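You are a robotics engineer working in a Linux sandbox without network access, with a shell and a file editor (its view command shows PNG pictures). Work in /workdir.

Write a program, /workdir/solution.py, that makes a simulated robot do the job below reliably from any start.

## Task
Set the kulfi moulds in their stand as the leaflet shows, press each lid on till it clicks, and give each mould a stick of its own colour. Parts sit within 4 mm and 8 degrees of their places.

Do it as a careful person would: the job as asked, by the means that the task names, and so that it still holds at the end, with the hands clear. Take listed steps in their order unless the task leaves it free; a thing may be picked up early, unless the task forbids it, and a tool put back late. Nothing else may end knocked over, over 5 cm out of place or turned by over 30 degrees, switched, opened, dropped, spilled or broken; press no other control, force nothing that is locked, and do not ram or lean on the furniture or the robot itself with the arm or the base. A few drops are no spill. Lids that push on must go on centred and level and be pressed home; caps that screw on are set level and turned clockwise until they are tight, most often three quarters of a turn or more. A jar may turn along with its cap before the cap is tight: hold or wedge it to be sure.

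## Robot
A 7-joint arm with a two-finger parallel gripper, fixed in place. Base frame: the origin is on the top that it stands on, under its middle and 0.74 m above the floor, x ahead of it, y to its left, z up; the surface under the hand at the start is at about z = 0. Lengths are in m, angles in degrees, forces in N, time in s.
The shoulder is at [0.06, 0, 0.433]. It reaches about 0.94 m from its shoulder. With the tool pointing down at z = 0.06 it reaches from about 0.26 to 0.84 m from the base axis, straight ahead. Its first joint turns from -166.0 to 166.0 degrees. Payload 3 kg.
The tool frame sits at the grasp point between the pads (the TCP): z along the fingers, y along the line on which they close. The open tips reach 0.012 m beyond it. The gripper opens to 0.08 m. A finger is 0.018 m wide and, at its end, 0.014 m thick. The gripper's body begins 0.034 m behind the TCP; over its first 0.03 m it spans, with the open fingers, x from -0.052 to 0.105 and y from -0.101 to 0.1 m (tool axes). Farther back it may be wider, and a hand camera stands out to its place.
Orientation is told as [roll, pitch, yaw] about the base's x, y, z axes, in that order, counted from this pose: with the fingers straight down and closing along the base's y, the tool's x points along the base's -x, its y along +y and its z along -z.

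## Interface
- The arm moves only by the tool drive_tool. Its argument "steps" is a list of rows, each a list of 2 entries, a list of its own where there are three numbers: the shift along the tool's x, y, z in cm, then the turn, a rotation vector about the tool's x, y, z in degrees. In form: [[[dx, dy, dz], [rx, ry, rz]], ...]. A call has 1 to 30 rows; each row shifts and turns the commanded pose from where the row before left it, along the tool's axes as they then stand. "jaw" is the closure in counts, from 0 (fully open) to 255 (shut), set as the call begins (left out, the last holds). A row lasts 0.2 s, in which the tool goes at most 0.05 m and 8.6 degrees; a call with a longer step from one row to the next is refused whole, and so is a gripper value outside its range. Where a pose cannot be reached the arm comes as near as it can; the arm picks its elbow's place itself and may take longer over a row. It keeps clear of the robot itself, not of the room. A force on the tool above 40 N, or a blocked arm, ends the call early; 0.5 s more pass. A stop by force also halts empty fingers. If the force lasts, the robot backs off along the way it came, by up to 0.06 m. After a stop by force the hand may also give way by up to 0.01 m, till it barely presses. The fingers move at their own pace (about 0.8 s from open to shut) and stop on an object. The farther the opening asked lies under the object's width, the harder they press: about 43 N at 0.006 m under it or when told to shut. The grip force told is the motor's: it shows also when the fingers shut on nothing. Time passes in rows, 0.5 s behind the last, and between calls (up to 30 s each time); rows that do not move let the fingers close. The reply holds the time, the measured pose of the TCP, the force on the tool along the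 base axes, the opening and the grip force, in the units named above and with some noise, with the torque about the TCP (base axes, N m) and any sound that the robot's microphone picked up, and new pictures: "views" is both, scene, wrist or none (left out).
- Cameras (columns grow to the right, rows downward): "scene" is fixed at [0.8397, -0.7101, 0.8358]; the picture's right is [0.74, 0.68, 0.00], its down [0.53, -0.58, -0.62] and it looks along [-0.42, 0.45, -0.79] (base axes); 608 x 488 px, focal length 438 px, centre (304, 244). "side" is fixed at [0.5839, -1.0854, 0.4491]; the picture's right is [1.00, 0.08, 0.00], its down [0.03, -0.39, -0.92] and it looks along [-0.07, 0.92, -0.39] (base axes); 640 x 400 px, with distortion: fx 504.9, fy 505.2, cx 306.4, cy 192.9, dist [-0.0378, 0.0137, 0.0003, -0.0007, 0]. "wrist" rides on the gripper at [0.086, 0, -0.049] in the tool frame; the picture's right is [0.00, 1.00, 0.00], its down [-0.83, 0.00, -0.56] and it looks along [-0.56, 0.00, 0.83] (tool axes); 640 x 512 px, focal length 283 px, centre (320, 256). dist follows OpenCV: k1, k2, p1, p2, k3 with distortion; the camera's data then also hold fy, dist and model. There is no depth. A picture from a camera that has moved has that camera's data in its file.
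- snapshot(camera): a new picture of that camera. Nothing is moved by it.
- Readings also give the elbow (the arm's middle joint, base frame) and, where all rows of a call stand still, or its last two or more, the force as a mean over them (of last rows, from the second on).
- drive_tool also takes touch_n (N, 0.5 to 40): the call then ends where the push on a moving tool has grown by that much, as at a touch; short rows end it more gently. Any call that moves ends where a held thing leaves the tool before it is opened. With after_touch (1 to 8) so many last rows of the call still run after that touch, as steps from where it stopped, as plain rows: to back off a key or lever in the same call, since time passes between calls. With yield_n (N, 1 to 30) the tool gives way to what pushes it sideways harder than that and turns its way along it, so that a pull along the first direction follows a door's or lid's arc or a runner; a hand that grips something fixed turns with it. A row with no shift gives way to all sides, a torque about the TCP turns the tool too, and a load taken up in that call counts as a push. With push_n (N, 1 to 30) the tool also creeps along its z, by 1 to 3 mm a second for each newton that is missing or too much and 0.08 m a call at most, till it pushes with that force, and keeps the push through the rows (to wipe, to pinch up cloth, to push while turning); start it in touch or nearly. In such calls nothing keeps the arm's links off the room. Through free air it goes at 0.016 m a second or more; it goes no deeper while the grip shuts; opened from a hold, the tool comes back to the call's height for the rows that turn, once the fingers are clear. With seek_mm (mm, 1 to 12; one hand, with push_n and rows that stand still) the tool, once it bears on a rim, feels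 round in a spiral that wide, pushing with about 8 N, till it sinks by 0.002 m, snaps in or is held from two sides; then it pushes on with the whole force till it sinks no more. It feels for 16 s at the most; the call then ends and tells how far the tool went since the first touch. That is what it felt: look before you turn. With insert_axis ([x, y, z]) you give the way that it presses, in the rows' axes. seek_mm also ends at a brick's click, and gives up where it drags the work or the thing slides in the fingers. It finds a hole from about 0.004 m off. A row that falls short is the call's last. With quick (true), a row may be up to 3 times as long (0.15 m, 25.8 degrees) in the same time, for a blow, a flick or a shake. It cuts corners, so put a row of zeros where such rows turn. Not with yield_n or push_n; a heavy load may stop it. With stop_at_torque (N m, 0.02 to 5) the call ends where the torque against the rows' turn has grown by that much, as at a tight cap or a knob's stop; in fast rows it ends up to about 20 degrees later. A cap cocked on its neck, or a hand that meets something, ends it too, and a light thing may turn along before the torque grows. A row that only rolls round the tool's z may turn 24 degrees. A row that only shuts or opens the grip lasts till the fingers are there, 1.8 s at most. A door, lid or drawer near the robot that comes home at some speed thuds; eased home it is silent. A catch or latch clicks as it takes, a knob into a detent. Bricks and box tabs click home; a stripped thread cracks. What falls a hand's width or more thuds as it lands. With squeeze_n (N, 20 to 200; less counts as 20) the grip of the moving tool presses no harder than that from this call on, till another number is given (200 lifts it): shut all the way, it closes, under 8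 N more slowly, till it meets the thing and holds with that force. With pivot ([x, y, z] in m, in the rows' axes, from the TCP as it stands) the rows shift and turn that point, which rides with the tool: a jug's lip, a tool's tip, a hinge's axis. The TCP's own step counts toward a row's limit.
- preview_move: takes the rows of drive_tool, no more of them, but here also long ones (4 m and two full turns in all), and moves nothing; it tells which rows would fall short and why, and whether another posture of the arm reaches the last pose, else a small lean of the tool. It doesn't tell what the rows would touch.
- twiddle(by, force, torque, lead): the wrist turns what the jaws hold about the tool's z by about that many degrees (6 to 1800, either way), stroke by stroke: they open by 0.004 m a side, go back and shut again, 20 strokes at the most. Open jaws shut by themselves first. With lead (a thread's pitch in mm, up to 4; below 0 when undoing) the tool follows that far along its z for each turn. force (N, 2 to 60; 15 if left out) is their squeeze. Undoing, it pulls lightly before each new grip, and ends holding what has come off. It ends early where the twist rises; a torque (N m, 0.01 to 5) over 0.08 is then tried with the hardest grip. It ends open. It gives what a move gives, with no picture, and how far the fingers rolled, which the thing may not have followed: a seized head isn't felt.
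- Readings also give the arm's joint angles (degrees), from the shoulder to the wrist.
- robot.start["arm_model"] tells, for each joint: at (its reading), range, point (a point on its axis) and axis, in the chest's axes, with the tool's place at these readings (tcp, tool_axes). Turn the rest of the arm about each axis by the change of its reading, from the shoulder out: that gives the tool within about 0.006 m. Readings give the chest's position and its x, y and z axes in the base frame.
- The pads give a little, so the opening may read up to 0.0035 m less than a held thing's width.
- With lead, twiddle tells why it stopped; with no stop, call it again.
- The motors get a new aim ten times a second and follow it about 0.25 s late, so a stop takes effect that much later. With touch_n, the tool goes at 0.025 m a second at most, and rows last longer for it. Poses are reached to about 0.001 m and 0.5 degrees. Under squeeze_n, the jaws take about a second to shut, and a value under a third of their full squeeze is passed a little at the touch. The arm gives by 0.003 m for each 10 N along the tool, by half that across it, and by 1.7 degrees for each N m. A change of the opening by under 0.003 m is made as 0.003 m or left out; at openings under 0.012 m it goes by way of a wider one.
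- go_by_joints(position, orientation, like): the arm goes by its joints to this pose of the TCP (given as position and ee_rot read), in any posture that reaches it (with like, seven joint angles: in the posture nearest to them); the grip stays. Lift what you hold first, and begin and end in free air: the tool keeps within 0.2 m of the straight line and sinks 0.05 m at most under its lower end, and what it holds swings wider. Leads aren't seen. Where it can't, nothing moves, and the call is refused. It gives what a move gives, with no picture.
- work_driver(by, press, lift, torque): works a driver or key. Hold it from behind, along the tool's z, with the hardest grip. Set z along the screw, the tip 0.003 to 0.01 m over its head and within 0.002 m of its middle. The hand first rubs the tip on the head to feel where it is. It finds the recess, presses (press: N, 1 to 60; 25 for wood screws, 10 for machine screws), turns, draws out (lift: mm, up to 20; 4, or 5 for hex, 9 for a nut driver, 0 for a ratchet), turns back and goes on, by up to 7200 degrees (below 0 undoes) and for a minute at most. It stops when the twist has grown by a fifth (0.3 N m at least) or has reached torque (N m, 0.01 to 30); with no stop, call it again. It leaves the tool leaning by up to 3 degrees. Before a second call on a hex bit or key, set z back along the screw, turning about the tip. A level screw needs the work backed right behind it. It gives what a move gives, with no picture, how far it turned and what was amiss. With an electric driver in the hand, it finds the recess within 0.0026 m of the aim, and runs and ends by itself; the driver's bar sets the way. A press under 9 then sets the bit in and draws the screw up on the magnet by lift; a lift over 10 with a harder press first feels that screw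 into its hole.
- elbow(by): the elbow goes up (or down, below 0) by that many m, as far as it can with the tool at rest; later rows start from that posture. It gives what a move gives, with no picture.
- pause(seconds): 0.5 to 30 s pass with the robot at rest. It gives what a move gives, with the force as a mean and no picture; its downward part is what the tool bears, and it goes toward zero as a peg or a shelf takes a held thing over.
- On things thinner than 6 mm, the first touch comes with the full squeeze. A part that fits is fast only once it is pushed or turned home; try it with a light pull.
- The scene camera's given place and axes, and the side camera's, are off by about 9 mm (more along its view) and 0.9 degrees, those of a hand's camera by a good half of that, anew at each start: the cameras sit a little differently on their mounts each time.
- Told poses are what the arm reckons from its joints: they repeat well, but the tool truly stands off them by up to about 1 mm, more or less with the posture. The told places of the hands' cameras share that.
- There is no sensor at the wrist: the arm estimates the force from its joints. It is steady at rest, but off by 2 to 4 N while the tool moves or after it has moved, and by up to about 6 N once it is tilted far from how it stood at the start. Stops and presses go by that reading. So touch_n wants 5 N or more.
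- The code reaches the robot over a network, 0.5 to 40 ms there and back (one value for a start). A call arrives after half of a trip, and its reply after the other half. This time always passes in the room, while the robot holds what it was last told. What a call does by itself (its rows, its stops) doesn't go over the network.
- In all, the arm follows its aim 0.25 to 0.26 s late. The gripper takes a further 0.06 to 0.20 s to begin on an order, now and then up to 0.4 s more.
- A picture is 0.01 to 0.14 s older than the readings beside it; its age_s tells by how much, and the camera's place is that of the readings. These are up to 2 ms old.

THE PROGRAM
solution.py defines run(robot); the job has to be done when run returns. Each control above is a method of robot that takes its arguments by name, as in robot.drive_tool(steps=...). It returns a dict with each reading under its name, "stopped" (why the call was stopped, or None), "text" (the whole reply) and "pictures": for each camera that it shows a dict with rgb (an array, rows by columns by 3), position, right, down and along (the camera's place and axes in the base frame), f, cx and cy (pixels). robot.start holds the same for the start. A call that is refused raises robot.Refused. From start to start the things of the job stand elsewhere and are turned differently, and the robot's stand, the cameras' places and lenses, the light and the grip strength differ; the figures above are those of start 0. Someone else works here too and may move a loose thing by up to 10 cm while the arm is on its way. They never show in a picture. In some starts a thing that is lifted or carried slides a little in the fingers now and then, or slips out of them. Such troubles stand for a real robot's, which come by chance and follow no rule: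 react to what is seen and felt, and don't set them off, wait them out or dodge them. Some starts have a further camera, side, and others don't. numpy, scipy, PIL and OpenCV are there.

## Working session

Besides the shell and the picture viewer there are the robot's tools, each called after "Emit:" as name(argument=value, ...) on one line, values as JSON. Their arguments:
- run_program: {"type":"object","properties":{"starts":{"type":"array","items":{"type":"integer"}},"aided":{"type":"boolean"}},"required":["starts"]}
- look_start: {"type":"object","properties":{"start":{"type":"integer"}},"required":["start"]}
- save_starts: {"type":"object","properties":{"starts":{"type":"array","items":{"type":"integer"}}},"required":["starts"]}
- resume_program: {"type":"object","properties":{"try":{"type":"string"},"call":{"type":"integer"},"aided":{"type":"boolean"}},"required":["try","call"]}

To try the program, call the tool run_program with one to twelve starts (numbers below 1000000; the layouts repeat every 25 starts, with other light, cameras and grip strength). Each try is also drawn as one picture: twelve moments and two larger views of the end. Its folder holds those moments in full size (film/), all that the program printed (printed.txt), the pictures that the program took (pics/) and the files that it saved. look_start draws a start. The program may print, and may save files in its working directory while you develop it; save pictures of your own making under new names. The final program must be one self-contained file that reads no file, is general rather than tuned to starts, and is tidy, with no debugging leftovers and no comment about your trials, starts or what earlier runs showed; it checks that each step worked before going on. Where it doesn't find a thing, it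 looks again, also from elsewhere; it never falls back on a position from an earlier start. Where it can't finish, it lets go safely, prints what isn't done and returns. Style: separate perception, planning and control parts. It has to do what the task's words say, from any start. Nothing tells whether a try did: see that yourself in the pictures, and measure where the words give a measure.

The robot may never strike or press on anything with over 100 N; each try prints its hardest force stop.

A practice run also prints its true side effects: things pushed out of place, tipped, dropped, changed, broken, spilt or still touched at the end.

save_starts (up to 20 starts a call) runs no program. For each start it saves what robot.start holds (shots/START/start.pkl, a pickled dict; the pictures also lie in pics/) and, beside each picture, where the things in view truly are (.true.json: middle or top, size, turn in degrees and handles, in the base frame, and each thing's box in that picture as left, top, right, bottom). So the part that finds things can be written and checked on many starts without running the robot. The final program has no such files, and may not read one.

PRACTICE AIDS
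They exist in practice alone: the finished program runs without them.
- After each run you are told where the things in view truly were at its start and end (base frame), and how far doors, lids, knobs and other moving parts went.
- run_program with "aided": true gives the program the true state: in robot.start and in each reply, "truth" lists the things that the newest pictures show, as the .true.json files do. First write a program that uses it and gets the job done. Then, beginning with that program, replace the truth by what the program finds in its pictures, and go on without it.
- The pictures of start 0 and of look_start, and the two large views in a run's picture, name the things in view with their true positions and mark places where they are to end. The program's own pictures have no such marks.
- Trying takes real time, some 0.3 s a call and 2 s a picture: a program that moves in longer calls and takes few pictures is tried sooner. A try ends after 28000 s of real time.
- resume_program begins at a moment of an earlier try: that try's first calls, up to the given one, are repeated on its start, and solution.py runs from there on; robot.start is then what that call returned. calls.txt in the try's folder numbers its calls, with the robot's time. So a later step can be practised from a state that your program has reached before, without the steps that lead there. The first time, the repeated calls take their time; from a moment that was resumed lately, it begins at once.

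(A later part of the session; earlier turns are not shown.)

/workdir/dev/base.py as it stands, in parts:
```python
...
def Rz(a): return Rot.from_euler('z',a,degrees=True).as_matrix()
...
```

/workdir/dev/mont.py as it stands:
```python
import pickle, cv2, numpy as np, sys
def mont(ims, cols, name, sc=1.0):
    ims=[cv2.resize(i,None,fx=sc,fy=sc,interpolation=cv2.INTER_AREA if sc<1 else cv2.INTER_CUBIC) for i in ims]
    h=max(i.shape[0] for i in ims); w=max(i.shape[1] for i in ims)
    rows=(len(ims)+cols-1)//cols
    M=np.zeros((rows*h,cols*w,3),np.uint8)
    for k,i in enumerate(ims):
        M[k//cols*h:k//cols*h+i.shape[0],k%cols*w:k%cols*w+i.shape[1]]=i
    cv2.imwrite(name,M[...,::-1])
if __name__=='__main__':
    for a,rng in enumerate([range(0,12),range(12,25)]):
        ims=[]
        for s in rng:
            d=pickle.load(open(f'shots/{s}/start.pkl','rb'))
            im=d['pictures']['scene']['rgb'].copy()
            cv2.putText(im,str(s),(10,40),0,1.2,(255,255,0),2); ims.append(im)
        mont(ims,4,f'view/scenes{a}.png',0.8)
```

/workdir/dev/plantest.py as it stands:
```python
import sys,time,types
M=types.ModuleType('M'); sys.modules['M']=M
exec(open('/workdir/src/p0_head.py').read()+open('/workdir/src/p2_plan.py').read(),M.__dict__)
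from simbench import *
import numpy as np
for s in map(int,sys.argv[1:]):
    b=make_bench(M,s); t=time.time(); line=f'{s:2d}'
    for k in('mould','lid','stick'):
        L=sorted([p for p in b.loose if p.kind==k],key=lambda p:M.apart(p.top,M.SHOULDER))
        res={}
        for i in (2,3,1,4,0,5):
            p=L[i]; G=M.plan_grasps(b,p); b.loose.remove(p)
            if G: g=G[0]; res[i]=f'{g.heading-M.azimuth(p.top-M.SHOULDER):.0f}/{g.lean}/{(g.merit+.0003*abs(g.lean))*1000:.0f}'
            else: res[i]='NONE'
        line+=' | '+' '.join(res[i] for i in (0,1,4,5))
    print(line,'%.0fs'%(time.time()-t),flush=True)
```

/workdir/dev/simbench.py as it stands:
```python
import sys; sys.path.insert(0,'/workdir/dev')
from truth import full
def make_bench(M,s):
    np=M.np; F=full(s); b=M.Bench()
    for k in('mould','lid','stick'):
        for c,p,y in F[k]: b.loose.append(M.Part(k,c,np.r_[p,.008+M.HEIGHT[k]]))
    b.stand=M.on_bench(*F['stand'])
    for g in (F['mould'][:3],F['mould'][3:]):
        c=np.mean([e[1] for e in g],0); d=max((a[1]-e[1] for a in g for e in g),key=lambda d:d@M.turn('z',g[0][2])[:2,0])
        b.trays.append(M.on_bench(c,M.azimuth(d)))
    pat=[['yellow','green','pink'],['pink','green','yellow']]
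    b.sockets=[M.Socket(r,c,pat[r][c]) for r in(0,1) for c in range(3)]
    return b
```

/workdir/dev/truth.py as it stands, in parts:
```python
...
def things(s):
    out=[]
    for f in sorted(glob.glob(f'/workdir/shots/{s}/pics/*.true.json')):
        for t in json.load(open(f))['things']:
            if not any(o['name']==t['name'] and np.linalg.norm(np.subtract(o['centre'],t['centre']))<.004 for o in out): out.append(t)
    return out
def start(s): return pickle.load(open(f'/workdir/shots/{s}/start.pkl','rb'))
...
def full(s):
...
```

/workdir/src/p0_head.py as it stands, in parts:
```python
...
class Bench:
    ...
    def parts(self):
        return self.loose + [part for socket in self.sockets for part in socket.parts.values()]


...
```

```bash
cd /workdir; grep -n -m1 -B14 -A6 "stops so far" runs/008_start3/printed.txt | cut -c1-260; grep "^==" runs/008_start3/printed.txt | head -7; ls runs/008_start3/film
```

```text
82-preview True
83-lid hover [0.3481, 0.1204, 0.0519] [0.1, 0.2, 42.9] F [-0.8, -0.6, 0.2] w 0.0612 0.1 []
84-down [0.3478, 0.1204, 0.0364] [0.2, 0.2, 42.9] F [-0.6, -1.2, 0.8] w 0.0612 0.0 ["stopped in row 3: the force on the tool changed by as much as was asked; the commanded pose now lies on the row's line, as far along as the tool got"]
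85-shut [0.3477, 0.1205, 0.0365] [-0.1, 0.2, 42.9] F [-0.4, -0.8, 0.1] w 0.0002 0.0 ['mean force: [-0.54, -0.85, 0.44]']
86-lid held [0.3475, 0.1207, 0.1494] [-0.2, -0.2, 42.6] F [0.2, 0.2, 0.7] w 0.0002 0.0 []
87-lid over [0.5203, 0.2204, 0.1508] [0.0, 0.1, 45.1] F [-1.0, -1.1, 0.3] w 0.0002 0.1 []
88-lid above [0.5208, 0.2206, 0.1213] [-0.1, -0.1, 45.1] F [-0.4, -1.8, 1.3] w 0.0002 0.1 []
89-lid near [0.5206, 0.2201, 0.1057] [-0.1, -0.1, 45.1] F [-0.2, -1.9, 0.0] w 0.0002 0.1 []
90-touch [0.5206, 0.2199, 0.0884] [-0.1, -0.1, 45.1] F [-0.3, -0.6, -0.2] w 0.0002 0.1 []
91-push [0.5219, 0.2203, 0.0862] [0.1, 0.1, 45.1] F [-8.2, -3.9, 27.1] w 0.0002 0.0 ['mean force: [-7.24, -3.62, 23.89]']
92-lid left [0.5199, 0.2195, 0.114] [0.0, -0.1, 45.5] F [-0.6, -0.2, -1.3] w 0.0066 0.1 []
93-== white lid [0.819 0.116 0.02 ] -> back right place 29 0 43 [  9.  62.   0.  63.  -0.  55. -20.]
94-lid entry [0.8192, 0.1157, 0.1496] [-0.2, 0.1, 28.7] F [-0.8, -1.4, 0.7] w 0.0068 0.0 []
95-preview True
96:lid hover [0.8254, 0.117, 0.1021] [0.0, 0.2, 28.8] F [-2.0, -1.4, 4.7] w 0.0032 0.0 ['stops so far: 1, the hardest at 68 N', 'stopped in row 3: the force on the tool passed its limit at 68 N (the readings are from after the stop); the commanded pose is now 
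97-down [0.825, 0.1161, 0.1021] [0.2, 0.0, 28.8] F [-1.6, -1.1, 3.4] w 0.002 0.1 ['stops so far: 1, the hardest at 68 N', "stopped in row 1: the force on the tool changed by as much as was asked; the commanded pose now lies on the row's line, as far along as t
98-shut [0.8259, 0.1165, 0.1024] [0.2, -0.5, 28.7] F [-1.3, -0.8, 3.0] w 0.0 26.6 ['mean force: [-1.29, -1.01, 3.26]', 'stops so far: 1, the hardest at 68 N']
99-lid held [0.8192, 0.1156, 0.1494] [0.0, -0.2, 28.7] F [-1.0, -0.3, 0.7] w 0.0 27.3 ['stops so far: 2, the hardest at 68 N']
100-lid over [0.5885, 0.2242, 0.1494] [-0.1, 0.1, 43.1] F [0.2, -1.0, -0.6] w 0.0 26.3 ['stops so far: 2, the hardest at 68 N']
101-lid above [0.5892, 0.2248, 0.1193] [0.1, 0.2, 43.1] F [-1.5, 0.3, 0.3] w 0.0 27.0 ['stops so far: 2, the hardest at 68 N']
102-lid near [0.5886, 0.2246, 0.104] [0.1, 0.2, 43.1] F [0.8, -1.4, 0.0] w 0.0 26.9 ['stops so far: 2, the hardest at 68 N']
== green mould [0.348 0.191 0.083] -> back middle place 74 0 76 [ 34.  -3.   0. 166.   0.  18. -40.]
== yellow mould [0.736 0.181 0.083] -> back left place 45 0 49 [ 15.  42.   0.  90.  -0.  47. -30.]
== pink mould [0.814 0.186 0.083] -> back right place 84 0 53 [ 14.  59.   0.  60.  -0.  61. -70.]
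== yellow mould [0.27  0.191 0.083] -> front right place 82 0 86 [ 42.  -6.  -0. 170.  -0.  17. -40.]
== pink mould [0.192 0.191 0.083] -> front left place 35 -4 40 [ 53.  -7.   2. 169.   5.  22.  16.]
== green mould [0.892 0.192 0.083] -> front middle place 23 24 48 [ 13.  64.  -0.  58.   8.  34. -16.]
== white lid [0.741 0.111 0.02 ] -> back left place 29 0 49 [  9.  47.  -0.  92.   0.  41. -20.]
00_0s.png
01_24s.png
02_44s.png
03_68s.png
04_94s.png
05_113s.png
06_143s.png
07_171s.png
08_217s.png
09_285s.png
10_334s.png
11_412s.png
```

```bash
cd /workdir; grep -E "^(shut|touch|down)" runs/008_start3/printed.txt | head -24 | cut -c1-110 | paste - - - | awk -F'\t' '{print substr($1,1,32), substr($2,index($2," w "),15), substr($3,1,32), substr($3,index($3,"F ["),40)}'; python3 - <<'E'
import sys,pickle; sys.path.insert(0,'/workdir/dev')
from mont import mont
import cv2
L=pickle.load(open('/workdir/runs/008_start3/out.pkl','rb'))
P=[r for r in L if r['pictures']]
for r in P[:52]:
    if r['tag'].endswith(('left','entry')): print(r['tag'],r['time_s'],[ (t['name'][:8],t['centre'],t['tilt']) for t in r['truth'] if 'mould' in t['name'] and 'lid' not in t['name'] and (t['tilt']>1 or abs(t['centre'][2]-.046)>.001)])
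k=[i for i,r in enumerate(P) if r['tag']=='lid hover'][1]
ims=[P[i]['pictures']['wrist']['rgb'][::-1,::-1] for i in (k-2,k-1,k)]
mont(ims,3,'/workdir/view/a.png',.8)
E
```

```text
down [0.3477, 0.1909, 0.0813] [-  w 0.0404 30.1  touch [0.5201, 0.2203, 0.0814] [ F [-1.4, -1.5, 1.7] w 0.0404 30.6 ["stop
down [0.7361, 0.1812, 0.0823] [0  w 0.0408 30.5  touch [0.4528, 0.2155, 0.0816] [ F [-0.6, -0.7, 1.3] w 0.0408 30.4 ["stop
down [0.8137, 0.1858, 0.0815] [0  w 0.041 30.1 [ touch [0.5889, 0.2248, 0.0817] [ F [-1.2, -1.0, 1.9] w 0.041 31.0 ["stopp
down [0.27, 0.1908, 0.0818] [0.0  w 0.0412 30.0  touch [0.5931, 0.1569, 0.0816] [ F [0.4, -1.7, 2.1] w 0.0412 30.8 ["stopp
down [0.1926, 0.1911, 0.0812] [0  w 0.0416 30.5  touch [0.458, 0.1473, 0.0812] [- F [-0.5, -1.7, 1.9] w 0.0416 29.7 ["stop
down [0.8902, 0.1909, 0.0807] [0  w 0.0408 30.7  touch [0.5246, 0.1513, 0.0808] [ F [0.8, -2.0, 1.3] w 0.0408 30.7 ["stopp
down [0.741, 0.1111, 0.0278] [0.  w 0.0474 28.9  touch [0.453, 0.2157, 0.0955] [0 F [-1.8, -0.2, 1.6] w 0.0472 28.9 ["stop
down [0.3478, 0.1204, 0.0364] [0  w 0.0002 0.0 [ touch [0.5206, 0.2199, 0.0884] [ F [-0.3, -0.6, -0.2] w 0.0002 0.1 []
mould entry 5.0 []
mould left 19.4 []
mould entry 23.6 []
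mould left 38.6 []
mould entry 44.0 []
mould left 58.5 []
mould entry 62.7 []
mould left 77.7 []
mould entry 82.9 []
mould left 100.5 []
mould entry 106.6 []
mould left 122.2 []
lid entry 127.1 []
lid left 144.2 []
lid entry 147.7 []
```

View /workdir/view/a.png

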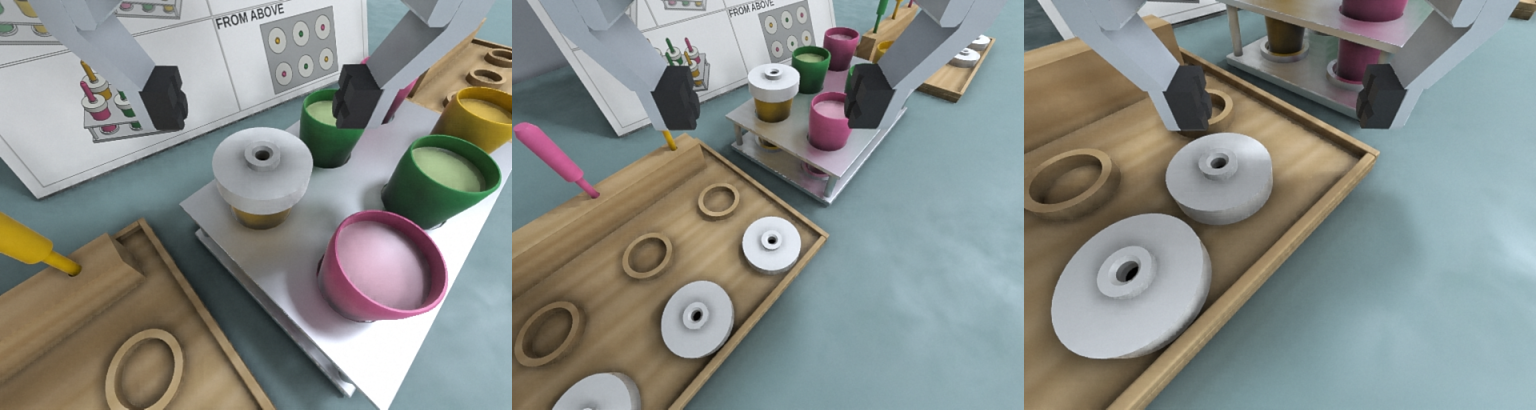

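```bash
cd /workdir; python3 - <<'E'
import sys,pickle
L=pickle.load(open('/workdir/runs/008_start3/out.pkl','rb'))
P=[r for r in L if r['pictures']]
k=[i for i,r in enumerate(P) if r['tag']=='lid hover'][1]
for r in P[k-1:k+2]: print(r['tag'],r['time_s'],r['position'],[(t['centre'],t['yaw']) for t in r['truth'] if 'lid' in t['name']])
print([ (t['name'],t['centre'],t['foot_top_z'],t['tilt']) for t in P[k-2]['truth'] if 'stick' not in t['name']])
E
sed -n 96p runs/008_start3/printed.txt | cut -c150-600
```

```text
lid entry 147.7 [0.3474, 0.1205, 0.1502] [([0.192, 0.121, 0.016], 0.0), ([0.27, 0.121, 0.016], 0.0), ([0.348, 0.121, 0.016], 0.0)]
lid hover 148.8 [0.3481, 0.1204, 0.0519] [([0.192, 0.121, 0.016], 0.0), ([0.27, 0.121, 0.016], 0.0), ([0.323, 0.138, 0.016], 0.0)]
lid held 154.6 [0.3475, 0.1207, 0.1494] [([0.192, 0.121, 0.016], 0.0), ([0.27, 0.121, 0.016], 0.0), ([0.326, 0.135, 0.016], 0.0)]
[('kulfi stand', [0.523, 0.186, 0.024], [0.0, 0.048], 0), ('yellow kulfi mould', [0.593, 0.157, 0.046], [0.008, 0.083], 0), ('green kulfi mould', [0.52, 0.22, 0.046], [0.008, 0.083], 0), ('pink kulfi mould', [0.457, 0.147, 0.046], [0.008, 0.083], 0), ('pink kulfi mould', [0.589, 0.225, 0.046], [0.008, 0.083], 0), ('green kulfi mould', [0.526, 0.152, 0.046], [0.008, 0.083], 0), ('yellow kulfi mould', [0.453, 0.215, 0.046], [0.008, 0.083], 0), ('mould lid', [0.192, 0.121, 0.016], [0.008, 0.024], 0), ('mould lid', [0.27, 0.121, 0.016], [0.008, 0.024], 0), ('mould lid', [0.348, 0.121, 0.016], [0.008, 0.024], 0)]
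orce on the tool passed its limit at 68 N (the readings are from after the stop); the commanded pose is now the measured one']
```

```bash
cd /workdir; python3 - <<'E'
import sys,pickle; sys.path.insert(0,'/workdir/dev')
from mont import mont
import cv2
L=pickle.load(open('/workdir/runs/008_start3/out.pkl','rb'))
P=[r for r in L if r['pictures']]
def g(tag,k,P=P): return [r for r in P if r['tag']==tag][k]['pictures']['wrist']['rgb'][::-1,::-1][:400,80:560]
ims=[g('mould hover',2),g('mould above',2),g('mould above',5),g('lid above',0),g('lid near',0),g('stick hover',-1),g('stick above',-2),g('stick above',-1)]
mont(ims,4,'/workdir/view/a.png',1)
E
```

```text
(no output)
```

View /workdir/view/a.png

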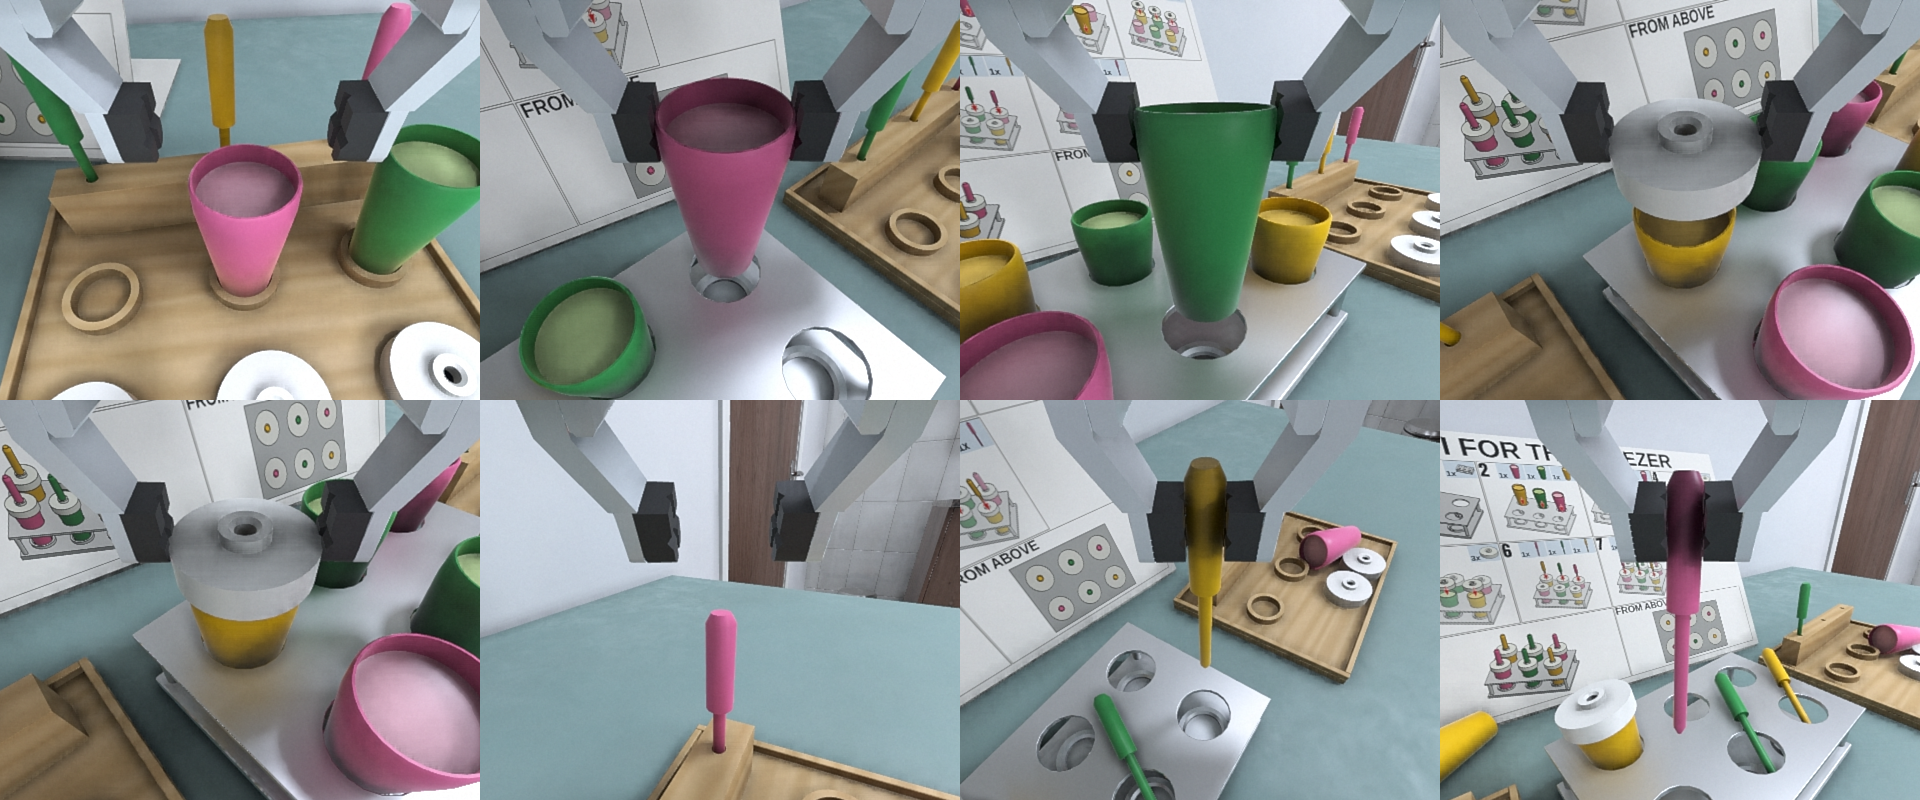

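```bash
cd /workdir/dev
cat > colstat.py <<'E'
from truth import *; import cv2
from base import Rz
cls={}
for s in range(40):
    d=start(s); F=full(s); w=d['pictures']['wrist']; im=cv2.GaussianBlur(w['rgb'],(0,0),1.0)
    C=np.array([w['right'],w['down'],w['along']]).T
    def add(k,P):
        q=(np.array(P)-w['position'])@C; u,v=q[:2]/q[2]*w['f']+[320,256]
        if q[2]>0 and 8<u<632 and 8<v<330 and q[2]<.45: cls.setdefault(k,[]).append(im[int(v),int(u)])
    for c,p,y in F['mould']:
        e=w['position'][:2]-p; n=np.linalg.norm(e); e/=n; R=Rz(y)
        if n>.15: add(c,np.r_[p+e*.017,.05])
        if n<.2: add(c+' fill',np.r_[p-e*.003,.075])
        add('lid',np.r_[p-.07*R[:2,1]+.014*R[:2,0],.02]); add('wood',np.r_[p-.045*R[:2,1]+.039*R[:2,0]*(1 if 0 else -1)*.6,.008]); add('table',np.r_[p-.15*R[:2,1],0])
    add('finger',w['position']+C@[(90-320)/283*.05,(470-256)/283*.05,.05]) 
    cls.setdefault('finger',[]).append(im[470,60])
img=np.full((700,900,3),40,np.uint8)
for k,v in cls.items():
    v=np.array(v); h=cv2.cvtColor(v[None].astype(np.float32)/255,cv2.COLOR_RGB2HSV)[0]
    print(f'{k:12s}',len(v),'H',np.percentile(h[:,0],[2,10,50,90,98]).round(),'S',np.percentile(h[:,1],[2,10,50,90,98]).round(2),'V',np.percentile(h[:,2],[2,50,98]).round(2))
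E
python3 colstat.py
```

```text
lid          67 H [  8.  31.  45. 173. 311.] S [0.01 0.02 0.05 0.14 0.43] V [0.41 0.74 0.98]
green        19 H [ 78.  87. 120. 127. 129.] S [0.4  0.48 0.51 0.55 0.57] V [0.21 0.36 0.47]
wood         60 H [ 30.  31.  35.  70. 356.] S [0.06 0.26 0.42 0.53 0.62] V [0.28 0.48 0.79]
table        65 H [108. 130. 167. 185. 191.] S [0.08 0.09 0.15 0.18 0.19] V [0.36 0.52 0.74]
finger       40 H [ 28.  33. 188. 216. 224.] S [0.01 0.02 0.05 0.1  0.19] V [0.33 0.55 0.82]
pink         12 H [  1.   2. 340. 358. 359.] S [0.43 0.45 0.51 0.57 0.83] V [0.37 0.48 0.62]
yellow       31 H [35. 36. 44. 46. 87.] S [0.56 0.72 0.87 0.9  0.91] V [0.28 0.53 0.7 ]
yellow fill  7 H [39. 40. 41. 43. 44.] S [0.54 0.57 0.61 0.65 0.65] V [0.49 0.66 0.84]
pink fill    5 H [ 27. 133. 354. 357. 357.] S [0.2  0.22 0.26 0.28 0.28] V [0.47 0.62 0.79]
green fill   5 H [63. 65. 75. 80. 81.] S [0.33 0.33 0.34 0.36 0.37] V [0.42 0.48 0.65]
```

```bash
cd /workdir && ls && wc -l src/*.py dev/*.py
```

```text
dev
pics
runs
shots
solution.py
src
start0
view
  131 src/p0_head.py
  301 src/p2_plan.py
   76 src/p3_ctrl.py
   41 dev/base.py
   20 dev/colstat.py
   22 dev/ex1.py
   32 dev/ex2.py
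   26 dev/ex3.py
   62 dev/ex4.py
   26 dev/kin0.py
   75 dev/meas.py
   29 dev/meas2.py
   20 dev/meas3.py
   17 dev/mont.py
   16 dev/plantest.py
   13 dev/simbench.py
   28 dev/truth.py
  935 total
```

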